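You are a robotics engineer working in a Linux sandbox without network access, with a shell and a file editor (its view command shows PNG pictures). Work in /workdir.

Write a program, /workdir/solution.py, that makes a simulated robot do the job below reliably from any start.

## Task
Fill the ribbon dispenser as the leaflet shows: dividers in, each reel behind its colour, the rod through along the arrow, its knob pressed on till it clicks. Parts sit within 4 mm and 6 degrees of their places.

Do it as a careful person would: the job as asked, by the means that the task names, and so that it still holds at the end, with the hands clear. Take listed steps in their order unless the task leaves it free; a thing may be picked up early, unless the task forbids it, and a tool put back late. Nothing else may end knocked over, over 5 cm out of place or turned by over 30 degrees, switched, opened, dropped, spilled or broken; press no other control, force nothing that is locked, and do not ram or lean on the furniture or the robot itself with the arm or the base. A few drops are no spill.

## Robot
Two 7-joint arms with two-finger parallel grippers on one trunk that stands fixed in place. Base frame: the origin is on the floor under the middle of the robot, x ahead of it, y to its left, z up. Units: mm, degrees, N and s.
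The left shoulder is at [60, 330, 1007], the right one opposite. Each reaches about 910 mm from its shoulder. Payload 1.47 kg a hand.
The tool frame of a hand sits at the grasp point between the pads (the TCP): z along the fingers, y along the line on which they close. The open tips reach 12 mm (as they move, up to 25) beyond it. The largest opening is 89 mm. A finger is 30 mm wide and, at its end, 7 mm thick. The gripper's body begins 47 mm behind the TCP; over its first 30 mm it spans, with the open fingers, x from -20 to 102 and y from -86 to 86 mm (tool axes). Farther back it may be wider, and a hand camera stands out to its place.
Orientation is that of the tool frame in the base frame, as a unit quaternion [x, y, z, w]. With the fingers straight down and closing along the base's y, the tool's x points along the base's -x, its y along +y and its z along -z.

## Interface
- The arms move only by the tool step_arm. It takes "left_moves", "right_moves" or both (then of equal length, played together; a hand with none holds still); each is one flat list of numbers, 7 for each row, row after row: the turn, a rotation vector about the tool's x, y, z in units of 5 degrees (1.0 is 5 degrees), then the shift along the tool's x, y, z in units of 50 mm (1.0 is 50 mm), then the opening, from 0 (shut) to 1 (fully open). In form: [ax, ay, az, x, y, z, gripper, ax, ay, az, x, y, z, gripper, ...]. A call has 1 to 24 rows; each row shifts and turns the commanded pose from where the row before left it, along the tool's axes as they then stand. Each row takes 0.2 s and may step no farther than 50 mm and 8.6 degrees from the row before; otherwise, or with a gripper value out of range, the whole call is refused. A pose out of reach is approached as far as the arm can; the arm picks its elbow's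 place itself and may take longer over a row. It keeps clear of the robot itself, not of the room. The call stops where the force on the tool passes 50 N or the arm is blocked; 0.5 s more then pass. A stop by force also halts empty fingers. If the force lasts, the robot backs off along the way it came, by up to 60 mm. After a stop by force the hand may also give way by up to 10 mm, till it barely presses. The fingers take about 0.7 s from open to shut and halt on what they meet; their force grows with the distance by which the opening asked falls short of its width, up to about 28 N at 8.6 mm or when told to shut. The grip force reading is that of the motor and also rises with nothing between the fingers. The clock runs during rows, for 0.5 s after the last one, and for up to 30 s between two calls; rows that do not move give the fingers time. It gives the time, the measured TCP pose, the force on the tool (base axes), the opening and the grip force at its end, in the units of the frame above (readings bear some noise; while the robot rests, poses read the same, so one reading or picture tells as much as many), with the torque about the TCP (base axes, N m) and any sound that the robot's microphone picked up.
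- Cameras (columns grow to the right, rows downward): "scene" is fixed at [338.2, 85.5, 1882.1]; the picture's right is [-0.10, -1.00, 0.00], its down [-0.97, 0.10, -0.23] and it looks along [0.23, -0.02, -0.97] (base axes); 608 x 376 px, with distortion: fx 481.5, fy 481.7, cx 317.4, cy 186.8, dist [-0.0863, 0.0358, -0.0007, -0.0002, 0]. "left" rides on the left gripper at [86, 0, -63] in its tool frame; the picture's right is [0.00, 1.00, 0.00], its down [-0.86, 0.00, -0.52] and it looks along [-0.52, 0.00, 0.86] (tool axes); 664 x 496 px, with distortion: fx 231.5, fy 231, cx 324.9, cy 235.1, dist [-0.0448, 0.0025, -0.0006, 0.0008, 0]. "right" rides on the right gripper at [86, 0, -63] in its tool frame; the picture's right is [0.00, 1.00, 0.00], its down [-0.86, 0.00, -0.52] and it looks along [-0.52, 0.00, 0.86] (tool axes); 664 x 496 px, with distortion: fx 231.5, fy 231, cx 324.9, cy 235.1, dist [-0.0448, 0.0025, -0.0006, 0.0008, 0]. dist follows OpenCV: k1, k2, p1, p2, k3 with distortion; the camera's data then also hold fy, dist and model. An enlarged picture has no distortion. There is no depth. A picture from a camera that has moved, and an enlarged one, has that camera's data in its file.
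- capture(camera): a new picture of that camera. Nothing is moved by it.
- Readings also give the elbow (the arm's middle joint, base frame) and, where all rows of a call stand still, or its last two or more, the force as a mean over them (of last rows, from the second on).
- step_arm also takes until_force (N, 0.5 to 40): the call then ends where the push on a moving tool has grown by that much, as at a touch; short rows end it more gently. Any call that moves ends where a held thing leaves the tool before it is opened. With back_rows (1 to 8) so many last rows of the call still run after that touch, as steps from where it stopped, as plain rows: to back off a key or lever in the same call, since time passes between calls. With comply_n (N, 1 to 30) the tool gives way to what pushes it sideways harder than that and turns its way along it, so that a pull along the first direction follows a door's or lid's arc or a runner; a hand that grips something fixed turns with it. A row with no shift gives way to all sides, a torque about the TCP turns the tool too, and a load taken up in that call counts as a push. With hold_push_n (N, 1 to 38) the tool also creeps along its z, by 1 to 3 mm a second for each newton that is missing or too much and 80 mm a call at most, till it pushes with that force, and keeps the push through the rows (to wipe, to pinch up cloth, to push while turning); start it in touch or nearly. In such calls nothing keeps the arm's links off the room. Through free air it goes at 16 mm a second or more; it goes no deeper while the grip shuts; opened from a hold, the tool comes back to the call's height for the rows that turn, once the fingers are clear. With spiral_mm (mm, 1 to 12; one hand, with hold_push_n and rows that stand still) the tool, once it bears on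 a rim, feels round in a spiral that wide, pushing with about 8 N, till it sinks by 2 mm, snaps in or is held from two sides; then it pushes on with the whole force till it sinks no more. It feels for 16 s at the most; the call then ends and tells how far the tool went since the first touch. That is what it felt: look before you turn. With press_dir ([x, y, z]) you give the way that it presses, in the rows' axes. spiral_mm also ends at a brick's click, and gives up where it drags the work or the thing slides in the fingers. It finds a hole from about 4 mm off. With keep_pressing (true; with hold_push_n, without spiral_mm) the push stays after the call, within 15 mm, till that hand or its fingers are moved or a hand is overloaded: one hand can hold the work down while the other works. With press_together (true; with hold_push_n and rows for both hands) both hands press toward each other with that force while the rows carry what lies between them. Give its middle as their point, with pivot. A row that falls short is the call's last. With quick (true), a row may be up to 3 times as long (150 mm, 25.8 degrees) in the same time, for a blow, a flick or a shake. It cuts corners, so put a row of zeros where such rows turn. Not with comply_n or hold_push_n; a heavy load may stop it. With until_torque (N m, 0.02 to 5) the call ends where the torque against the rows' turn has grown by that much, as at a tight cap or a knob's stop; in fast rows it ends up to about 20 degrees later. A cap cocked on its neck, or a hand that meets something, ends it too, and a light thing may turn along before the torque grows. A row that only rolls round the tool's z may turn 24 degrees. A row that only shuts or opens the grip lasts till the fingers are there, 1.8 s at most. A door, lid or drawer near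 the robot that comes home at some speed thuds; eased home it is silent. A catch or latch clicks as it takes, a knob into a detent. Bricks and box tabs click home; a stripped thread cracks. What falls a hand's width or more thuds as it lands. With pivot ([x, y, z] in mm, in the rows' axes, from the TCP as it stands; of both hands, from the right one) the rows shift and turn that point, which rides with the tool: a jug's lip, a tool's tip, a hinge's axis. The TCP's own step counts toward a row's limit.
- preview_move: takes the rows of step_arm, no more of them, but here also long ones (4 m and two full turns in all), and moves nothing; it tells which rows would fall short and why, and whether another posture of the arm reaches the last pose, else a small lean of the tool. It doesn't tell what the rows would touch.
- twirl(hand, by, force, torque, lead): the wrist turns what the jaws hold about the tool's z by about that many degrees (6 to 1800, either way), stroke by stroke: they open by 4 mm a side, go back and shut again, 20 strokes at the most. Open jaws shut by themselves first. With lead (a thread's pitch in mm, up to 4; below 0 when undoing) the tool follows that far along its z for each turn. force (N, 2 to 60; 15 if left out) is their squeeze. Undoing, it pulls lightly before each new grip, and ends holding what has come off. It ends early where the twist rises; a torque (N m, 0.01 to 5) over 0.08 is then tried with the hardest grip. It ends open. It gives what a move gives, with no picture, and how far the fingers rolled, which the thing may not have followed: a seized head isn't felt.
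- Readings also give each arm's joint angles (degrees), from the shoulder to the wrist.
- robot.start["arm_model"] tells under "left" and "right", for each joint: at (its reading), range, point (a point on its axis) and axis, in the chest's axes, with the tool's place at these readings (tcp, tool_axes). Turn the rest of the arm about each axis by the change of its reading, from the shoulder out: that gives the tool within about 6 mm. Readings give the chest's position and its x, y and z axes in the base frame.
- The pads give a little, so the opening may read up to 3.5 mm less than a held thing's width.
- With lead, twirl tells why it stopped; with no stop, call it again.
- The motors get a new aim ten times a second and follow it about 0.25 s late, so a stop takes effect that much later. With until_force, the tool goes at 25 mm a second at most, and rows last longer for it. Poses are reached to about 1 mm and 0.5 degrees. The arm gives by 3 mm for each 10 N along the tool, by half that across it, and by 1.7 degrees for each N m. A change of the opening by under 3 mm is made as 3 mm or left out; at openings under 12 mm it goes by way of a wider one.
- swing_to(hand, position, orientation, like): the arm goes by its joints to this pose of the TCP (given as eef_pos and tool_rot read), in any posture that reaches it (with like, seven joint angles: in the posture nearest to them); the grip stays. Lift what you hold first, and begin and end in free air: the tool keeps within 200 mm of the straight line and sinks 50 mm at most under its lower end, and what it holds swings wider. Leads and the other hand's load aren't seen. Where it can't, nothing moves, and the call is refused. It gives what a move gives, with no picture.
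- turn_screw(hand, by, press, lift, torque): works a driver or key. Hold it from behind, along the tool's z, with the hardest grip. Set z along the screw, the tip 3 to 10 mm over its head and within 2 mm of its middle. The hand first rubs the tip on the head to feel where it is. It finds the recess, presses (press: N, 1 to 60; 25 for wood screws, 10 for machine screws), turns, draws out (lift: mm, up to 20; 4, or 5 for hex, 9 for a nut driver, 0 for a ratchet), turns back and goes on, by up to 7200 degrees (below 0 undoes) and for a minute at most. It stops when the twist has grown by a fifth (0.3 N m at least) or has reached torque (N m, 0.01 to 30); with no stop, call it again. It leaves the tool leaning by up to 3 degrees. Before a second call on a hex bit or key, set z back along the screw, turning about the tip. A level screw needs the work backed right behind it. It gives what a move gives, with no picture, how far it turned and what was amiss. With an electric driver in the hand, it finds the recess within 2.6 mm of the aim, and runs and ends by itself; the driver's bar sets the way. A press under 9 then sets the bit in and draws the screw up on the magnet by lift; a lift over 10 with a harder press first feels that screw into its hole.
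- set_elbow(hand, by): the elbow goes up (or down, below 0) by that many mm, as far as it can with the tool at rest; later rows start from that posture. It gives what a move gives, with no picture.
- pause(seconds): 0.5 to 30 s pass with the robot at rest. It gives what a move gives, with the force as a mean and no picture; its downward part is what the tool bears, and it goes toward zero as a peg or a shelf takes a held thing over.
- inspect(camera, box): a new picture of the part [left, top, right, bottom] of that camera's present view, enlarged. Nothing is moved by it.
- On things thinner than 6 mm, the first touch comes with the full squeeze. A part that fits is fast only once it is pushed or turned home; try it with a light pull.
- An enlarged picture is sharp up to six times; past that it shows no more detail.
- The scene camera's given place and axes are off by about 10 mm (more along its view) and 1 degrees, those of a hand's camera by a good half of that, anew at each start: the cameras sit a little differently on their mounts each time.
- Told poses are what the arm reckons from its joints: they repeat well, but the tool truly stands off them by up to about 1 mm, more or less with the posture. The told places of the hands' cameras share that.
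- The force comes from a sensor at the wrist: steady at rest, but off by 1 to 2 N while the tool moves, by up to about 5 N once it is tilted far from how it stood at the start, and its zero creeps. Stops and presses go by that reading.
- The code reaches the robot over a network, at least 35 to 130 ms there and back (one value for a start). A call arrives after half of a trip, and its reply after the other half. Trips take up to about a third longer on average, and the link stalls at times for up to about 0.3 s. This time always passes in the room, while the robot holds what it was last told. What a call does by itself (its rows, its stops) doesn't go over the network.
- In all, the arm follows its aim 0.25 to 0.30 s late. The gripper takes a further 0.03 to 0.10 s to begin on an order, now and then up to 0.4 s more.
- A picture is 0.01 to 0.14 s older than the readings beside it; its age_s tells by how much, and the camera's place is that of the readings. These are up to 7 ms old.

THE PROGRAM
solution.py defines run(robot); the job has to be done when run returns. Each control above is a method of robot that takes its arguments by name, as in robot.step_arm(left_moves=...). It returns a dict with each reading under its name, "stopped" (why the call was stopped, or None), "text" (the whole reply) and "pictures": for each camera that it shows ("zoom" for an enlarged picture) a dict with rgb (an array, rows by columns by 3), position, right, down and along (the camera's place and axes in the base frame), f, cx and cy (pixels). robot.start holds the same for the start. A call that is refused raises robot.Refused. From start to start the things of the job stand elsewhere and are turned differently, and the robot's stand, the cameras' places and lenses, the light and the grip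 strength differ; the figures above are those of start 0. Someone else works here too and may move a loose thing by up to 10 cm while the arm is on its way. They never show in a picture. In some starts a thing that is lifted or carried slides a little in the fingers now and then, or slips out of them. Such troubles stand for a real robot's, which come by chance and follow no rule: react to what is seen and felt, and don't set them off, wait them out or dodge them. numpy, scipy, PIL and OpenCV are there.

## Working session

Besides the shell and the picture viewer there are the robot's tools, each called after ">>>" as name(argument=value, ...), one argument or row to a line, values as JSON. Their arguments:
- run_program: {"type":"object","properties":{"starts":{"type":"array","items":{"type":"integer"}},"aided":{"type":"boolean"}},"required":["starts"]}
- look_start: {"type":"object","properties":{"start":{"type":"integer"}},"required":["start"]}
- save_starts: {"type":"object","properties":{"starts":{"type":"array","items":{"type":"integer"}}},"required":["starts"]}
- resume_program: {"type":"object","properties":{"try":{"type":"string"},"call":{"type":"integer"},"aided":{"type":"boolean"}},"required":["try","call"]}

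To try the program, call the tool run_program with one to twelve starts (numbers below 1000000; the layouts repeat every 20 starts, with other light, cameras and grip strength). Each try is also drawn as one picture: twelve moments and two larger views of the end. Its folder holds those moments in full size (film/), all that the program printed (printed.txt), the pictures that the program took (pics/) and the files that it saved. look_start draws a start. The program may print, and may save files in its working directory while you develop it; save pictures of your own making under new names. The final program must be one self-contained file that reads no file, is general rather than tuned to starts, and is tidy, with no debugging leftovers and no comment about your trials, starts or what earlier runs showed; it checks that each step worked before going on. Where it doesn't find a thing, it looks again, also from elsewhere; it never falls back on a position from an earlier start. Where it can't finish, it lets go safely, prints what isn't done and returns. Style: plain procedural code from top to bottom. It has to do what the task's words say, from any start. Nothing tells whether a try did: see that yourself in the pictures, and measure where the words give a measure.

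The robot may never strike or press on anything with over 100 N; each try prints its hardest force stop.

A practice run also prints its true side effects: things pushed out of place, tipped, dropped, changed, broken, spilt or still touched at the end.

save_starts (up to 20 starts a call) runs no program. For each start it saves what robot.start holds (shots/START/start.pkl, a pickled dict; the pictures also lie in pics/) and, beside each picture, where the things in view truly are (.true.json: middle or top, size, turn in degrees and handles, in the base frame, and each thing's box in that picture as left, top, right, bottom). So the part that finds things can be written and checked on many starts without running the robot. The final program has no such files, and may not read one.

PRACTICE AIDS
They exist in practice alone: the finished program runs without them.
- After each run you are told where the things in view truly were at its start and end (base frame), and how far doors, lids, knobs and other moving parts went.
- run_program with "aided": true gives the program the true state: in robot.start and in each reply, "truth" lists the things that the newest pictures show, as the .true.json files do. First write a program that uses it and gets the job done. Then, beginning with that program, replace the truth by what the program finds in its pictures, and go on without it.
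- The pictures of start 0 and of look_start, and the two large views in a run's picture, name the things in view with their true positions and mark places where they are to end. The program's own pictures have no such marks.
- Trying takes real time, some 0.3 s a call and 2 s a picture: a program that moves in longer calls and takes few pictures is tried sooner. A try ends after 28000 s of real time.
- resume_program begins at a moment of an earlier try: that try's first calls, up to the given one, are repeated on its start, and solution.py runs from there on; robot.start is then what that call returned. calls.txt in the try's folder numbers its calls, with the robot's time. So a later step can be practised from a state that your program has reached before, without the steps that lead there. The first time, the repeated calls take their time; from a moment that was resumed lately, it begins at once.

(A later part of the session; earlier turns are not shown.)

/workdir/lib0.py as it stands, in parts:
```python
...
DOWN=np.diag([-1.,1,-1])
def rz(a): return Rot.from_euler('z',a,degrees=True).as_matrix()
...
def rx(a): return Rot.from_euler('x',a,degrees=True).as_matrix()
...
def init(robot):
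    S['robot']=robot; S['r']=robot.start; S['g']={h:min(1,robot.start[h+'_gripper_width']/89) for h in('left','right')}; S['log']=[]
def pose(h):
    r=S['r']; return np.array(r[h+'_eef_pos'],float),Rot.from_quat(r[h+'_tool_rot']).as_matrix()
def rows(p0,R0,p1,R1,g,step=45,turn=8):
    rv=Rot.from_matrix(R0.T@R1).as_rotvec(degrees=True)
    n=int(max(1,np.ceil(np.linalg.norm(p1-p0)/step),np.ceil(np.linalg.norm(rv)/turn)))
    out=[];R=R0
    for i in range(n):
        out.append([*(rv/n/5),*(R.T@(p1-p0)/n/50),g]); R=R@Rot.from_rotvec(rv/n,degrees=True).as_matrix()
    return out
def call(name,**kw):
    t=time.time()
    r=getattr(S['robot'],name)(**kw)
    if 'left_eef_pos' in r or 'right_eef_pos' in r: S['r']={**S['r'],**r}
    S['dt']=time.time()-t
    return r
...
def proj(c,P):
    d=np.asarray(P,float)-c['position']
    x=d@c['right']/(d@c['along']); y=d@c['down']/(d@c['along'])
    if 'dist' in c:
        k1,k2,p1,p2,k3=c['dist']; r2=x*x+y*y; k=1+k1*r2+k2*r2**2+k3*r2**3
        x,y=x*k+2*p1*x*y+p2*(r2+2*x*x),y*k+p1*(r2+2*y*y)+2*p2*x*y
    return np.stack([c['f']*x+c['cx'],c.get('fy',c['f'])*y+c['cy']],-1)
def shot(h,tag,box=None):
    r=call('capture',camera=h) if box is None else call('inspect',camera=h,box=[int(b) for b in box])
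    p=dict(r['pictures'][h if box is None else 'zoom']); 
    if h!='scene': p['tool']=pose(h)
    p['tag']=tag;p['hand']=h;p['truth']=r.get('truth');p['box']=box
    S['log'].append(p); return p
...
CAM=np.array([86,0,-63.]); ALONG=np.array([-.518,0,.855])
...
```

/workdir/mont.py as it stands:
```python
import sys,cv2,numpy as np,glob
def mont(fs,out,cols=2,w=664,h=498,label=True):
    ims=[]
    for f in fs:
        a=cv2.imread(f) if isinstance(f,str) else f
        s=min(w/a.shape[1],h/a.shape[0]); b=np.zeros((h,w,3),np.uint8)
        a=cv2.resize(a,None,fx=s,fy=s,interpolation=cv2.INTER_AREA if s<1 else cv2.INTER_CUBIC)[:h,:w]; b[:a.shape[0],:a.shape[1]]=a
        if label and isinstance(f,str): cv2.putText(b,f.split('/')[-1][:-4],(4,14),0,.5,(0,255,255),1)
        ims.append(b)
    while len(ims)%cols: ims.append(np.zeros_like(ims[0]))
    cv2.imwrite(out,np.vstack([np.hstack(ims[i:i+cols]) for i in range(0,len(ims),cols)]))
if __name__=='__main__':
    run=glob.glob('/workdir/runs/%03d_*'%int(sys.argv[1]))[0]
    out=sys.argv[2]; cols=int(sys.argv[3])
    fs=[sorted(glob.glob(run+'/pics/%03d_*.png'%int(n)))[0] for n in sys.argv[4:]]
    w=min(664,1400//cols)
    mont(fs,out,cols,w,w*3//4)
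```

```bash
cd /workdir; d=$(ls -d runs/* | tail -1); cut -c1-260 $d/printed.txt
```

```text
right to [ 480. -100. 1000.] err [ 0.5 -1.   0.6] [-0.08  0.24  0.08] F [0.2, 0.3, 0.1] w 89.0 0.2 None t 3.0 dt 0.8 [] [42.5, 0.8, -14.0, 110.4, 0.2, 69.1, -61.6]
right to [ 500. -100.  900.] err [-0.4  0.1 -0.8] [ 0.11  0.   -0.11] F [-0.2, 0.1, 0.3] w 89.0 0.1 None t 6.1 dt 0.7 [] [42.6, 9.6, -15.7, 117.3, 3.3, 53.5, 25.3]
  raw [0 0 0 0 0 0 1] 1 [499.6, -99.6, 898.9] [1.0, 0.0, 0.0, -0.001] [0.1, 0.3, 0.3] 89.0 0.2 None 7.0
  raw [0 0 0 0 0 0 1] 1 [499.6, -99.6, 899.0] [1.0, 0.0, 0.0, -0.001] [0.1, 0.2, 0.2] 89.0 0.1 None 7.8
  raw [0 0 0 0 0 0 1] 1 [499.6, -99.6, 899.0] [1.0, 0.0, 0.0, -0.001] [0.1, 0.3, 0.1] 89.0 0.1 None 8.6
[499.6 -99.6 899. ]
  raw [0.    0.    0.    0.    0.004 0.    1.   ] 1 [499.6, -99.6, 899.0] [1.0, 0.0, 0.0, -0.001] [0.1, 0.2, 0.3] 89.0 0.0 None 12.1
  raw [0.    0.    0.    0.    0.004 0.    1.   ] 1 [499.6, -99.6, 899.0] [1.0, 0.0, 0.0, -0.001] [0.1, 0.3, 0.3] 89.0 0.1 None 12.9
  raw [0.    0.    0.    0.    0.004 0.    1.   ] 1 [499.6, -99.6, 899.0] [1.0, 0.0, 0.0, -0.001] [0.1, 0.3, 0.1] 89.0 0.0 None 13.8
  raw [0.    0.    0.    0.    0.004 0.    1.   ] 1 [499.6, -99.6, 899.0] [1.0, 0.0, 0.0, -0.001] [0.1, 0.3, 0.3] 89.0 0.0 None 14.6
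  raw [0.    0.    0.    0.    0.004 0.    1.   ] 1 [499.6, -100.9, 898.8] [1.0, 0.0, 0.0, -0.001] [0.0, 0.0, 0.2] 89.0 0.0 None 15.5
  raw [0.    0.    0.    0.    0.004 0.    1.   ] 1 [499.6, -100.8, 898.9] [1.0, 0.0, 0.0, -0.001] [0.1, 0.0, 0.3] 89.0 0.1 None 16.3
  raw [ 0.     0.     0.     0.    -0.004  0.     1.   ] 1 [499.6, -100.8, 898.9] [1.0, 0.0, 0.0, -0.001] [-0.1, 0.0, 0.3] 89.0 0.0 None 17.2
  raw [ 0.     0.     0.     0.    -0.004  0.     1.   ] 1 [499.6, -100.8, 898.9] [1.0, 0.0, 0.0, -0.001] [-0.1, 0.0, 0.3] 89.0 0.1 None 18.0
  raw [ 0.     0.     0.     0.    -0.004  0.     1.   ] 1 [499.6, -100.8, 898.9] [1.0, 0.0, 0.0, -0.001] [-0.1, 0.0, 0.3] 89.0 0.0 None 18.9
  raw [ 0.     0.     0.     0.    -0.004  0.     1.   ] 1 [499.7, -99.8, 899.1] [1.0, 0.0, 0.0, -0.001] [-0.2, 0.1, 0.3] 89.0 0.1 None 19.7
  raw [ 0.     0.     0.     0.    -0.004  0.     1.   ] 1 [499.6, -99.9, 899.1] [1.0, 0.0, 0.0, -0.001] [-0.2, -0.1, 0.4] 89.0 0.0 None 20.5
  raw [ 0.     0.     0.     0.    -0.004  0.     1.   ] 1 [499.6, -99.9, 899.1] [1.0, 0.0, 0.0, -0.001] [-0.2, 0.0, 0.5] 89.0 0.0 None 21.4
  raw [0.   0.   0.   0.01 0.   0.   1.  ] 1 [499.7, -99.9, 899.1] [1.0, 0.0, 0.0, -0.001] [-0.3, 0.0, 0.4] 89.0 0.1 None 22.2
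  raw [0.   0.   0.   0.01 0.   0.   1.  ] 1 [500.9, -100.0, 899.1] [1.0, 0.0, 0.0, -0.001] [-0.4, 0.2, -0.1] 89.0 0.0 None 23.1
  raw [0.   0.   0.   0.01 0.   0.   1.  ] 1 [500.9, -99.9, 899.1] [1.0, 0.0, 0.0, -0.001] [-0.3, 0.2, -0.2] 89.0 0.1 None 23.9
  raw [0.   0.   0.   0.01 0.   0.   1.  ] 1 [501.8, -99.9, 898.9] [1.0, 0.0, 0.0, -0.001] [-0.4, 0.1, 0.2] 89.0 0.1 None 24.8
  raw [ 0.    0.    0.   -0.01  0.    0.    1.  ] 1 [500.8, -99.8, 898.9] [1.0, 0.0, 0.0, -0.001] [-0.3, 0.0, 0.4] 89.0 0.1 None 25.6
  raw [ 0.    0.    0.   -0.01  0.    0.    1.  ] 1 [500.8, -99.9, 898.9] [1.0, 0.0, 0.0, -0.001] [-0.2, -0.1, 0.4] 89.0 0.1 None 26.5
  raw [ 0.    0.    0.   -0.01  0.    0.    1.  ] 1 [499.7, -99.6, 898.9] [1.0, 0.0, 0.0, -0.001] [0.0, -0.1, -0.2] 89.0 0.1 None 27.3
  raw [ 0.    0.    0.   -0.01  0.    0.    1.  ] 1 [499.8, -99.7, 898.9] [1.0, 0.0, 0.0, -0.001] [0.2, -0.2, -0.1] 89.0 0.1 None 28.1
right to [ 500. -100.  900.] err [-0.2  0.4  0. ] [ 0.11  0.   -0.  ] F [0.3, -0.1, -0.3] w 89.0 0.1 None t 29.0 dt 0.2 [] [42.6, 9.5, -15.6, 117.2, 3.3, 53.6, 25.2]
right to [ 500. -100.  900.] err [-0.2  0.4 -0.1] [ 0.11  0.   -0.  ] F [0.3, -0.1, -0.3] w 89.0 0.1 None t 29.9 dt 0.2 [] [42.6, 9.5, -15.6, 117.2, 3.3, 53.6, 25.2]
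right to [ 500. -100.  900.] err [-0.1 -0.7  0. ] [-0.34 -0.   -0.  ] F [0.2, 0.2, -0.2] w 89.0 0.0 None t 30.7 dt 0.2 [] [42.7, 9.6, -15.7, 117.1, 2.8, 53.9, 25.5]
right to [ 500. -100.  900.] err [0.  0.2 0. ] [ 0.11  0.   -0.  ] F [-0.1, 0.1, 0.3] w 89.0 0.1 None t 31.5 dt 0.3 [] [42.5, 9.6, -15.6, 117.2, 3.3, 53.6, 25.2]
right to [520. -80. 880.] err [0.4 0.4 0.3] [ 0.11  0.   -0.  ] F [-0.1, -0.4, 0.1] w 89.0 0.0 None t 32.8 dt 0.6 [] [46.0, 16.5, -18.9, 112.0, 6.8, 52.6, 23.7]
right to [520. -80. 880.] err [ 0.1 -0.9  0.1] [ 0.11  0.   -0.  ] F [0.2, 0.1, -0.2] w 89.0 0.0 None t 34.0 dt 0.3 [] [46.0, 16.3, -18.9, 112.2, 6.7, 52.5, 23.7]
right to [520. -80. 880.] err [0.2 0.4 0. ] [-0.46  0.11 -0.  ] F [-0.3, 0.3, 0.1] w 89.0 0.1 None t 35.3 dt 0.3 [] [46.2, 16.6, -18.9, 111.7, 6.3, 52.9, 24.2]
right to [ 500. -100.  900.] err [-0.5  0.5 -0.8] [ 0.23 -0.11 -0.  ] F [0.0, 0.0, -0.2] w 89.0 0.1 None t 37.3 dt 0.5 [] [46.4, 9.7, -19.6, 117.5, 4.1, 53.3, 24.6]
right to [ 500. -100.  900.] err [-0.4 -0.8  0.4] [ 0.11 -0.11 -0.  ] F [-0.3, 0.1, -0.1] w 89.0 0.1 None t 38.2 dt 0.4 [] [46.3, 9.5, -19.6, 117.5, 4.1, 53.5, 24.5]
right to [ 500. -100.  900.] err [-0.4  0.4  0.4] [ 0.11 -0.11 -0.  ] F [-0.1, -0.1, 0.1] w 89.0 0.0 None t 39.2 dt 0.3 [] [46.4, 9.6, -19.5, 117.3, 4.1, 53.5, 24.6]
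right to [ 490. -110.  775.] err [ 0.4 -0.3  0.4] [-0.16  0.16 -0.  ] F [0.1, -0.3, -0.1] w 0.0 22.5 None t 43.0 dt 1.0 [] [32.2, 20.7, -5.1, 125.3, 3.0, 34.3, -65.0]
right to [ 490. -110.  740.] err [ 0.7 -0.8 24.8] [0. 0. 0.] F [-0.4, -0.1, 0.0] w 0.0 22.5 stopped in row 8 (right hand): the force on the tool changed by as much as was asked; the commanded pose now lies on the row's line, as far along as the tool got t 45.3
['time_s: 45.3', 'left_eef_pos: [335.5, 620.3, 1030.6]'] ['stopped', 'text', 'time_s', 'stopped in row 8 (right hand)', 'truth', 'pictures']
[ 490.8 -110.7  764.8] [-0.4, -0.1, -0.1]
right to [ 490. -110.  775.] err [-0.1  0.1  0. ] [-0.16 -0.   -0.16] F [-0.5, 0.2, 0.2] w 22.1 0.1 None t 48.6 dt 0.4 [] [32.1, 20.6, -4.9, 125.5, 2.9, 34.0, -64.9]
right to [ 490. -110.  740.] err [ 0.2 -0.1 25.6] [0. 0. 0.] F [-0.1, -0.2, 0.2] w 22.1 0.0 stopped in row 7 (right hand): the force on the tool changed by as much as was asked; the commanded pose now lies on the row's line, as far along as the tool got t 50.8
['time_s: 50.8', 'left_eef_pos: [335.6, 620.3, 1030.6]'] ['stopped', 'text', 'time_s', 'stopped in row 7 (right hand)', 'truth', 'pictures']
[ 490.3 -110.1  765.6] [-0.4, -0.3, 0.3]
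right to [ 490. -110.  775.] err [-0.8  0.6 -0.7] [-0.16 -0.   -0.16] F [0.0, -0.3, -0.2] w 52.8 0.0 None t 54.0 dt 0.4 [] [32.0, 20.6, -4.7, 125.7, 2.8, 33.9, -64.6]
right to [ 490. -110.  740.] err [-0.3  0.3 22.7] [0. 0. 0.] F [-0.4, 0.1, 0.5] w 52.8 0.1 stopped in row 8 (right hand): the force on the tool changed by as much as was asked; the commanded pose now lies on the row's line, as far along as the tool got t 56.4 
['time_s: 56.4', 'left_eef_pos: [335.5, 620.3, 1030.6]'] ['stopped', 'text', 'time_s', 'stopped in row 8 (right hand)', 'truth', 'pictures']
[ 489.7 -109.8  762.7] [-0.3, 0.0, 0.5]
right to [ 490. -110.  775.] err [-0.2  0.2 -0.2] [ 0.32  0.   -0.16] F [-0.2, -0.1, -0.1] w 89.0 0.1 None t 59.7 dt 0.4 [] [31.3, 20.4, -4.2, 125.9, 3.2, 33.5, -65.3]
right to [ 490. -110.  740.] err [-0.2  0.4 12.5] [-0.08 -0.08 -0.  ] F [-0.3, 0.1, 0.4] w 89.0 0.0 stopped in row 14 (right hand): the force on the tool changed by as much as was asked; the commanded pose now lies on the row's line, as far along as the tool g
['time_s: 63.2', 'left_eef_pos: [335.5, 620.3, 1030.6]'] ['stopped', 'text', 'time_s', 'stopped in row 14 (right hand)', 'truth', 'pictures']
[ 489.8 -109.6  752.5] [-0.4, 0.1, 0.4]
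right to [ 490. -110.  860.] err [-0.5 -0.5  0. ] [0. 0. 0.] F [-0.1, -0.4, 0.1] w 89.0 0.1 None t 66.1 dt 0.6 [] [30.7, 10.2, -3.8, 123.3, 1.3, 46.2, -63.9]
right to [581. -10. 860.] err [ 0.8  0.7 -0.3] [ 0.08 -0.14  0.18] F [-0.3, -0.4, 0.3] w 89.0 0.0 None t 69.7 dt 0.9 [] [45.8, 34.6, -18.2, 88.6, 12.0, 58.6, 51.2]
right to [581. -10. 764.] err [-1.3  0.  -0.7] [-0.31  0.19  0.29] F [-0.4, -0.2, 0.1] w 89.0 0.0 None t 71.1 dt 0.4 [] [44.4, 43.0, -15.6, 91.5, 14.1, 47.8, 49.9]
  raw [0 0 0 0 0 0 0] 3 [580.0, -10.4, 764.2] [0.973, -0.231, 0.0, 0.002] [0.2, -0.1, 1.0] 73.9 27.7 None 72.7
right to [581. -10. 770.] err [-0.1  0.7 -0.8] [-0.25 -0.06 -0.18] F [-0.3, -0.1, -2.3] w 73.9 27.6 None t 74.3 dt 0.5 [] [44.5, 42.5, -15.8, 91.3, 14.1, 48.3, 50.4]
right to [560.  20. 770.] err [ 0.2 -0.1  0. ] [ 0.08  0.24 -0.16] F [-0.6, 0.4, -2.0] w 73.9 27.3 None t 82.2 dt 1.1 [] [28.9, 41.2, 7.4, 92.0, -6.3, 47.4, -51.1]
right to [560.  20. 760.] err [0.6 0.1 4.9] [ 0.08 -0.08 -0.  ] F [-0.1, 0.2, -2.0] w 73.9 28.1 stopped in row 9 (right hand): the force on the tool changed by as much as was asked; the commanded pose now lies on the row's line, as far along as the tool got t 
  raw [0 0 0 0 0 0 1] 3 [560.6, 20.2, 764.9] [0.708, 0.706, 0.0, -0.002] [-0.1, 0.2, -0.1] 89.0 0.1 None 86.1
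right to [560.  20. 900.] err [-0.4 -0.7  0.7] [0. 0. 0.] F [-0.2, 0.6, 0.5] w 89.0 0.1 None t 87.7 dt 0.6 [] [27.7, 30.6, 9.2, 86.7, -5.0, 63.1, -51.9]
{'stopped': None, 'text': 'right hand would fall short: row 2 (row 2: the arm is stretched; short by 93.0 mm and 0.0 degrees; no clear posture reaches the last pose from here)', 'right hand would fall short': 'row 2 (row 2: the arm is stretched; short by 93.0 
```

```bash
cd /workdir; cat > solution.py <<'EOF'
import sys; sys.path.insert(0,'/workdir')
from lib0 import *
np.set_printoptions(precision=2,suppress=True,linewidth=200)
C={}
def go(p,R=None,step=45,extra=0,look=True,**kw):
    p0,R0=C['p'],C['R']; p=np.array(p,float); R=R0 if R is None else R
    rs=rows(p0,R0,p,R,1,step)+[[0]*6+[1]]*extra
    r=call('step_arm',right_moves=[float(x) for row in rs for x in row],**kw)
    C['p'],C['R']=p,R
    pm,Rm=pose('right')
    s=''
    if look:
        c=shot('right','z',[270,180,380,262])
        Rc=np.array([c['right'],c['down'],c['along']]).T
        g=cv2.cvtColor(c['rgb'],cv2.COLOR_RGB2GRAY).astype(np.float32)
        if 'ref' not in C: C['ref']=g; C['M']=R.T@Rc
        W=np.eye(2,3,dtype=np.float32)
        sh,_=cv2.phaseCorrelate(C['ref'],g); W[:,2]=sh
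        try: _,W=cv2.findTransformECC(C['ref'],g,W,cv2.MOTION_TRANSLATION)
        except Exception: pass
        if 'X' not in C:
            C['X']=c['position']+c['along']*(745-c['position'][2])/c['along'][2]; C['u']=proj(c,C['X'])
        k=np.linalg.norm(C['X']-c['position'])/c['f']
        s=f"cam {c['position']-p-R@CAM} rot {Rot.from_matrix(Rc@C['M'].T@R.T).as_rotvec(degrees=True)} seen {W[:,2]*k} told {(proj(c,C['X'])-C['u'])*k}"
    print(p,'err',pm-p,s,r['stopped'] or '')
    return r
def run(robot):
    init(robot)
    C['p'],C['R']=pose('right')
    R=rz(-180)@DOWN
    go([480,-100,1000],rz(-90)@DOWN,look=False)
    P=np.array([590,-10,860.])
    go(P,R)
    go(P)
    for k in list(range(1,9))+list(range(7,-1,-1)): go(P+[0,.2*k,0])
    for d in ([0,0,3],[0,0,1.5],[0,0,10],[0,0,30],[3,0,0],[0,3,0],[0,-3,0],[0,-30,0]):
        go(P+d,look=False); print('from',d); go(P)
    for st in (1,2,5):
        go(P+[0,0,15],look=False); print('step',st); go(P,step=st)
    for i in range(2):
        go(P+[0,0,15],look=False); print('uf'); go(P,step=2,until_force=3)
    go(P+[0,0,15],look=False); print('comply'); go(P,step=2,comply_n=5)
    for k in range(1,5): go(P,rz(.2*k)@R)
    for k in range(1,5): go(P,rx(.2*k)@R)
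    go([500,-90,790],R,look=False)
    r=go([500,-90,745],step=2,until_force=3,look=False); print(r['text'])
EOF
```

```text
(no output)
```

>>> run_program(
  starts=[0],
)

```text
start 0: the program ran to its end; ended at 75 s after 97 calls; force stops 0; side effects: ribbon reels is still touched; picture: runs/006_start0/film.png
truly, at the start (base frame, mm): dispenser frame middle [581.0, -10.0, 768.0], turned 153.0 degrees; ribbon divider middle [687.0, 426.0, 768.0], turned -90.0 degrees; ribbon divider middle [687.0, 378.0, 768.0], turned -90.0 degrees; ribbon divider middle [687.0, 330.0, 768.0], turned -90.0 degrees; ribbon divider middle [687.0, 282.0, 768.0], turned -90.0 degrees; ribbon divider middle [687.0, 234.0, 768.0], turned -90.0 degrees; blue satin reel middle [670.0, -260.0, 771.0], turned -180.0 degrees; yellow satin reel middle [560.0, -335.0, 771.0], turned -180.0 degrees; red satin reel middle [560.0, -185.0, 771.0], turned -180.0 degrees; green satin reel middle [670.0, -185.0, 771.0], turned -180.0 degrees; purple satin reel middle [670.0, -335.0, 771.0], turned -180.0 degrees; orange satin reel middle [560.0, -260.0, 771.0], turned -180.0 degrees; ribbon rod middle [594.0, 330.0, 763.0], turned 0.0 degrees; rod end knob middle [535.0, 290.0, 762.0], turned -82.0 degrees
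truly, at the end (base frame, mm): dispenser frame middle [581.0, -10.0, 768.0], turned 153.0 degrees; ribbon divider middle [687.0, 426.0, 768.0], turned -90.0 degrees; ribbon divider middle [687.0, 378.0, 768.0], turned -90.0 degrees; ribbon divider middle [687.0, 330.0, 768.0], turned -90.0 degrees; ribbon divider middle [687.0, 282.0, 768.0], turned -90.0 degrees; ribbon divider middle [687.0, 234.0, 768.0], turned -90.0 degrees; blue satin reel middle [670.0, -260.0, 771.0], turned 3.0 degrees; yellow satin reel middle [560.0, -335.0, 771.0], turned 0.0 degrees; red satin reel middle [560.0, -185.0, 771.0], turned 0.0 degrees; green satin reel middle [670.0, -185.0, 771.0], turned 0.0 degrees; purple satin reel middle [670.0, -335.0, 771.0], turned 0.0 degrees; orange satin reel middle [560.0, -260.0, 771.0], turned 1.0 degrees; ribbon rod middle [594.0, 330.0, 763.0], turned 0.0 degrees; rod end knob middle [535.0, 290.0, 762.0], turned -82.0 degrees; white reel tray middle [630.0, -260.0, 746.0], turned -90.0 degrees; ribbon dispenser leaflet middle [885.0, 0.0, 873.0], turned -90.0 degrees
0.21  0.01] seen [0.57 0.2 ] told [0.79 0.18] 
[590. -10. 875.] err [-0.4 -1.3 -1.5]  
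uf
[590. -10. 860.] err [-1.  -0.9 -1.8] cam [ 0.1 -0.8 -1.1] rot [ 0.21 -0.25  0.01] seen [-0.06  0.46] told [0.23 0.62] 
[590. -10. 875.] err [-0.7 -0.6 -2. ]  
comply
[590. -10. 860.] err [-0.8 -0.6 -1.2] cam [ 0.5 -0.3 -0.7] rot [ 0.2  -0.24  0.01] seen [0.49 0.59] told [0.73 0.73] 
[590. -10. 860.] err [-0.7 -0.7 -1. ] cam [ 0.6 -0.5 -0.4] rot [ 0.2  -0.25 -0.2 ] seen [0.49 0.56] told [0.82 0.68] 
[590. -10. 860.] err [-0.7 -0.7 -1. ] cam [ 0.6 -0.8 -0.5] rot [ 0.2  -0.24 -0.39] seen [0.49 0.57] told [0.81 0.71] 
[590. -10. 860.] err [-0.7 -0.7 -1. ] cam [ 0.5 -0.6 -0.4] rot [ 0.21 -0.23 -0.11] seen [0.53 0.68] told [0.41 0.55] 
[590. -10. 860.] err [-0.7 -0.7 -1. ] cam [ 0.51 -0.9  -0.5 ] rot [ 0.2  -0.23 -0.3 ] seen [0.51 0.69] told [0.38 0.59] 
[590. -10. 860.] err [-0.8 -0.7 -1. ] cam [ 0.6  -0.08 -0.6 ] rot [-0.   -0.24  0.01] seen [0.51 0.54] told [0.7  0.76] 
[590. -10. 860.] err [-0.7 -0.7 -1. ] cam [ 0.6   0.14 -0.6 ] rot [-0.2  -0.24  0.01] seen [0.49 0.56] told [0.7  0.76] 
[590. -10. 860.] err [-0.7 -0.8 -1.1] cam [ 0.4  -0.14 -0.5 ] rot [ 0.12 -0.29  0.02] seen [1.41 0.72] told [1.8  0.73] 
[590. -10. 860.] err [-0.7 -0.8 -1. ] cam [ 0.4   0.18 -0.49] rot [-0.08 -0.29  0.02] seen [1.46 0.69] told [1.91 0.74] 
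[500. -90. 790.] err [-1.2 -1.  -0.9]  
[500. -90. 745.] err [-0.4 -1.  20.2]  stopped in row 14 (right hand): the force on the tool changed by as much as was asked; the commanded pose now lies on the row's line, as far along as the tool got
time_s: 74.5
left_eef_pos: [335.8, 620.4, 1030.9]
left_tool_rot: [0.0, 1.0, 0.0, 0.0]
left_ft_force: [-0.3, 0.0, -0.3]
left_moment: [0.0, -0.05, 0.01]
left_gripper_width: 89.0
left_finger_force: 0.0
left_joint angles: [-50.6, -15.2, 3.7, 122.1, 1.0, 73.0, 132.6]
left_elbow: [46.1, 308.0, 1303.9]
right_eef_pos: [499.6, -91.0, 765.2]
right_tool_rot: [1.0, 0.001, -0.001, 0.0]
right_ft_force: [-0.6, -0.2, 0.6]
right_moment: [-0.03, -0.08, 0.02]
right_gripper_width: 89.0
right_finger_force: 0.0
right_joint angles: [47.7, 25.8, -19.3, 121.2, 14.5, 35.2, 18.2]
right_elbow: [189.0, -214.0, 1249.0]
right joints allow a turn about the tool's z of: [190.0, -240.0]
chest position: [0.2, 0.2, 1006.9]
chest axes: [[1.0, 0.0, 0.0], [0.0, 1.0, 0.0], [0.0, 0.0, 1.0]]
stopped in row 14 (right hand): the force on the tool changed by as much as was asked; the commanded pose now lies on the row's line, as far along as the tool got
```

```bash
cd /workdir; d=$(ls -d runs/* | tail -1); cut -c1-260 $d/printed.txt
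```

```text
[ 480. -100. 1000.] err [-0.2 -0.5 -0.1]  
[590. -10. 860.] err [-0.5 -0.9 -0.9] cam [ 0.8 -0.4 -0.5] rot [ 0. -0.  0.] seen [ 0. -0.] told [0. 0.] 
[590. -10. 860.] err [-0.7 -0.8 -0.8] cam [ 0.7 -0.4 -0.3] rot [ 0.03 -0.02  0.05] seen [ 0.05 -0.18] told [-0.01 -0.11] 
[590.   -9.8 860. ] err [-0.7 -1.  -0.8] cam [ 0.7 -0.6 -0.3] rot [ 0.02 -0.02  0.05] seen [ 0.04 -0.14] told [-0.03 -0.11] 
[590.   -9.6 860. ] err [-0.7 -1.2 -0.8] cam [ 0.7 -0.8 -0.3] rot [ 0.02 -0.02  0.05] seen [ 0.05 -0.15] told [-0.03 -0.11] 
[590.   -9.4 860. ] err [-0.7 -1.4 -0.8] cam [ 0.7 -0.9 -0.3] rot [ 0.02 -0.02  0.05] seen [ 0.05 -0.15] told [ 0.07 -0.11] 
[590.   -9.2 860. ] err [-0.5 -0.4 -0.8] cam [ 0.8  0.1 -0.4] rot [ 0.01 -0.03  0.04] seen [ 1.31 -0.07] told [1.26 0.04] 
[590.  -9. 860.] err [-0.5 -0.7 -0.8] cam [ 0.8 -0.2 -0.4] rot [ 0.02 -0.03  0.04] seen [ 1.25 -0.09] told [1.18 0.05] 
[590.   -8.8 860. ] err [-0.5 -0.9 -0.8] cam [ 0.8 -0.4 -0.4] rot [ 0.02 -0.03  0.04] seen [ 1.24 -0.09] told [1.19 0.05] 
[590.   -8.6 860. ] err [-0.5 -1.1 -0.8] cam [ 0.8 -0.6 -0.4] rot [ 0.02 -0.03  0.04] seen [ 1.21 -0.08] told [1.19 0.05] 
[590.   -8.4 860. ] err [-0.5 -1.3 -0.8] cam [ 0.8 -0.8 -0.4] rot [ 0.02 -0.03  0.04] seen [ 1.24 -0.08] told [1.19 0.05] 
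[590.   -8.6 860. ] err [-0.5 -1.1 -0.8] cam [ 0.8 -0.6 -0.4] rot [ 0.02 -0.03  0.04] seen [ 1.24 -0.09] told [1.19 0.05] 
[590.   -8.8 860. ] err [-0.5 -0.9 -0.8] cam [ 0.8 -0.4 -0.4] rot [ 0.01 -0.03  0.04] seen [ 1.22 -0.08] told [1.16 0.05] 
[590.  -9. 860.] err [-0.5 -0.7 -0.8] cam [ 0.8 -0.2 -0.4] rot [ 0.02 -0.03  0.04] seen [ 1.21 -0.07] told [1.19 0.05] 
[590.   -9.2 860. ] err [-0.5 -0.5 -0.8] cam [ 0.8 -0.  -0.4] rot [ 0.02 -0.03  0.04] seen [ 1.24 -0.08] told [1.19 0.05] 
[590.   -9.4 860. ] err [-0.5 -0.3 -0.8] cam [ 0.8  0.2 -0.4] rot [ 0.02 -0.03  0.04] seen [ 1.25 -0.09] told [1.18 0.05] 
[590.   -9.6 860. ] err [-0.6 -1.1 -0.9] cam [ 0.8 -0.7 -0.4] rot [ 0.02 -0.03  0.03] seen [-0.07 -0.15] told [0.11 0.05] 
[590.   -9.8 860. ] err [-0.6 -0.8 -0.9] cam [ 0.8 -0.4 -0.4] rot [ 0.02 -0.03  0.04] seen [ 0.02 -0.16] told [0.17 0.05] 
[590. -10. 860.] err [-0.6 -0.6 -0.9] cam [ 0.8 -0.2 -0.4] rot [ 0.02 -0.03  0.04] seen [ 0.01 -0.16] told [0.18 0.05] 
[590. -10. 863.] err [-0.4 -0.8 -0.5]  
from [0, 0, 3]
[590. -10. 860.] err [-0.7 -0.8 -1. ] cam [ 0.8 -0.2 -0.5] rot [ 0.01 -0.01  0.04] seen [-0.08 -0.14] told [0.16 0.03] 
[590.  -10.  861.5] err [-0.6 -0.6 -1. ]  
from [0, 0, 1.5]
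[590. -10. 860.] err [-0.5 -0.9 -0.8] cam [ 0.8 -0.2 -0.3] rot [ 0.02 -0.02  0.04] seen [ 0.02 -0.19] told [ 0.17 -0.05] 
[590. -10. 870.] err [-0.9 -0.9 -1.3]  
from [0, 0, 10]
[590. -10. 860.] err [-0.4 -0.8 -0.3] cam [ 0.8 -0.3  0.1] rot [ 0.02 -0.03  0.04] seen [-0.06 -0.46] told [ 0.08 -0.21] 
[590. -10. 890.] err [-0.6 -1.3 -2. ]  
from [0, 0, 30]
[590. -10. 860.] err [-0.3 -1.7 -0.8] cam [ 0.9 -0.9 -0.8] rot [0.02 0.01 0.03] seen [-0.92  0.16] told [-0.51  0.2 ] 
[593. -10. 860.] err [-0.4 -0.4 -0.8]  
from [3, 0, 0]
[590. -10. 860.] err [-0.8 -0.7 -1.1] cam [ 0.7 -0.  -0.7] rot [0.03 0.   0.06] seen [ 0.05 -0.15] told [0.37 0.  ] 
[590.  -7. 860.] err [ 0.1 -0.3 -0.7]  
from [0, 3, 0]
[590. -10. 860.] err [-0.6 -0.8 -1.1] cam [ 0.8 -0.1 -0.7] rot [0.04 0.   0.05] seen [ 0.01 -0.03] told [0.33 0.09] 
[590. -13. 860.] err [-0.9 -1.1 -1.1]  
from [0, -3, 0]
[590. -10. 860.] err [-1.  -0.8 -1. ] cam [ 0.7 -0.1 -0.6] rot [0.03 0.   0.07] seen [-0.05 -0.17] told [ 0.28 -0.03] 
[590. -40. 860.] err [-0.7  0.1 -1.2]  
from [0, -30, 0]
[590. -10. 860.] err [ 0.8 -0.8 -0.1] cam [ 0.   1.1 -1.3] rot [-0.01  0.07  0.09] seen [ 1.04 -0.26] told [ 1.31 -0.53] 
[590. -10. 875.] err [-0.3 -1.  -1. ]  
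step 1
[590. -10. 860.] err [-0.3 -0.9 -0.9] cam [ 1.1 -0.4 -1. ] rot [ 0.01 -0.    0.04] seen [-0.13  0.35] told [-0.02  0.53] 
[590. -10. 875.] err [-0.8 -0.9 -1.4]  
step 2
[590. -10. 860.] err [-0.5 -1.1 -0.8] cam [ 1.  -0.6 -0.7] rot [0.01 0.   0.04] seen [-0.34  0.15] told [-0.24  0.28] 
[590. -10. 875.] err [-0.9 -1.3 -1.6]  
step 5
[590. -10. 860.] err [-0.3 -1.  -1.1] cam [ 1.  -0.6 -0.6] rot [ 0.02 -0.02  0.04] seen [-0.38  0.11] told [-0.21  0.28] 
[590. -10. 875.] err [-1.  -0.9 -0.7]  
uf
[590. -10. 860.] err [-0.6 -0.6 -1.2] cam [ 0.3 -0.2 -0.2] rot [ 0.19 -0.21  0.01] seen [0.57 0.2 ] told [0.79 0.18] 
[590. -10. 875.] err [-0.4 -1.3 -1.5]  
uf
[590. -10. 860.] err [-1.  -0.9 -1.8] cam [ 0.1 -0.8 -1.1] rot [ 0.21 -0.25  0.01] seen [-0.06  0.46] told [0.23 0.62] 
[590. -10. 875.] err [-0.7 -0.6 -2. ]  
comply
[590. -10. 860.] err [-0.8 -0.6 -1.2] cam [ 0.5 -0.3 -0.7] rot [ 0.2  -0.24  0.01] seen [0.49 0.59] told [0.73 0.73] 
[590. -10. 860.] err [-0.7 -0.7 -1. ] cam [ 0.6 -0.5 -0.4] rot [ 0.2  -0.25 -0.2 ] seen [0.49 0.56] told [0.82 0.68] 
[590. -10. 860.] err [-0.7 -0.7 -1. ] cam [ 0.6 -0.8 -0.5] rot [ 0.2  -0.24 -0.39] seen [0.49 0.57] told [0.81 0.71] 
[590. -10. 860.] err [-0.7 -0.7 -1. ] cam [ 0.5 -0.6 -0.4] rot [ 0.21 -0.23 -0.11] seen [0.53 0.68] told [0.41 0.55] 
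[590. -10. 860.] err [-0.7 -0.7 -1. ] cam [ 0.51 -0.9  -0.5 ] rot [ 0.2  -0.23 -0.3 ] seen [0.51 0.69] told [0.38 0.59] 
[590. -10. 860.] err [-0.8 -0.7 -1. ] cam [ 0.6  -0.08 -0.6 ] rot [-0.   -0.24  0.01] seen [0.51 0.54] told [0.7  0.76] 
[590. -10. 860.] err [-0.7 -0.7 -1. ] cam [ 0.6   0.14 -0.6 ] rot [-0.2  -0.24  0.01] seen [0.49 0.56] told [0.7  0.76] 
[590. -10. 860.] err [-0.7 -0.8 -1.1] cam [ 0.4  -0.14 -0.5 ] rot [ 0.12 -0.29  0.02] seen [1.41 0.72] told [1.8  0.73] 
[590. -10. 860.] err [-0.7 -0.8 -1. ] cam [ 0.4   0.18 -0.49] rot [-0.08 -0.29  0.02] seen [1.46 0.69] told [1.91 0.74] 
[500. -90. 790.] err [-1.2 -1.  -0.9]  
[500. -90. 745.] err [-0.4 -1.  20.2]  stopped in row 14 (right hand): the force on the tool changed by as much as was asked; the commanded pose now lies on the row's line, as far along as the tool got
time_s: 74.5
left_eef_pos: [335.8, 620.4, 1030.9]
left_tool_rot: [0.0, 1.0, 0.0, 0.0]
left_ft_force: [-0.3, 0.0, -0.3]
left_moment: [0.0, -0.05, 0.01]
left_gripper_width: 89.0
left_finger_force: 0.0
left_joint angles: [-50.6, -15.2, 3.7, 122.1, 1.0, 73.0, 132.6]
left_elbow: [46.1, 308.0, 1303.9]
right_eef_pos: [499.6, -91.0, 765.2]
right_tool_rot: [1.0, 0.001, -0.001, 0.0]
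right_ft_force: [-0.6, -0.2, 0.6]
right_moment: [-0.03, -0.08, 0.02]
right_gripper_width: 89.0
right_finger_force: 0.0
right_joint angles: [47.7, 25.8, -19.3, 121.2, 14.5, 35.2, 18.2]
right_elbow: [189.0, -214.0, 1249.0]
right joints allow a turn about the tool's z of: [190.0, -240.0]
chest position: [0.2, 0.2, 1006.9]
chest axes: [[1.0, 0.0, 0.0], [0.0, 1.0, 0.0], [0.0, 0.0, 1.0]]
stopped in row 14 (right hand): the force on the tool changed by as much as was asked; the commanded pose now lies on the row's line, as far along as the tool got
```

```bash
cd /workdir; python3 -c "
import pickle,cv2,sys,numpy as np
from mont import mont
np.set_printoptions(precision=2,suppress=True,linewidth=200)
L=pickle.load(open('runs/005_start0/log.pkl','rb'))
mont([p['rgb'][...,::-1].copy() for p in L][:6],'my/a.png',2,664,496)
for r in ('003','004'):
  L=pickle.load(open(f'runs/{r}_start0/log.pkl','rb'))
  for p in L:
    if p['box'] is None:
        t,R=p['tool']; print(p['hand'],p['tag'],t,p['position']-t-R@[86,0,-63])
"
```

```text
right f0_0 [532.6  -9.8 928.4] [0.43 0.15 0.37]
right f63_0 [564.5 -38.4 900.8] [0.5  0.33 0.23]
right f63_31 [570.5 -27.1 905.4] [-0.46  2.34  1.17]
right f63_-20 [546.8 -79.4 882.6] [0.67 0.1  1.09]
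right f-27_0 [537.8  11.5 928.3] [0.45 1.28 1.13]
right f-27_-15 [501.9  30.4 909. ] [0.29 0.84 0.96]
right f-117_0 [596.9  18.4 902. ] [-0.07  0.71  1.09]
right f-117_-20 [606.5  42.  891.1] [0.42 0.46 0.65]
left l0_0 [571.4 300.7 893.4] [-1.03  0.2   0.13]
left l0_25 [628.  300.7 892.8] [-0.61 -0.18  1.69]
left l45_0 [589.4 284.9 893.9] [-0.85 -0.39  0.68]
left l90_0 [588.8 283.5 892.6] [-0.62 -0.18  0.37]
left l90_-20 [588.9 283.6 892.7] [-0.58 -0.14  0.33]
left l180_0 [588.9 283.6 892.7] [-0.55 -0.26  0.28]
left l270_0 [600.5 328.  892.8] [-0.46  0.26  0.12]
left l270_-20 [600.3 367.7 876.4] [-0.7   1.11  0.28]
right r0_0 [ 532.7 -185.3  896.1] [0.33 0.27 0.67]
right r0_25 [ 588.1 -185.   897.1] [0.69 0.22 1.  ]
right r-90_0 [ 559.9 -168.1  879.2] [0.35 0.79 1.08]
right r-90_-20 [ 560.5 -130.6  866.8] [0.33 0.2  0.83]
right r-180_0 [ 577.3 -185.4  877.8] [ 0.72 -0.28  1.42]
right r-270_-20 [ 559.8 -238.3  866.9] [ 0.69 -0.23  0.78]
```

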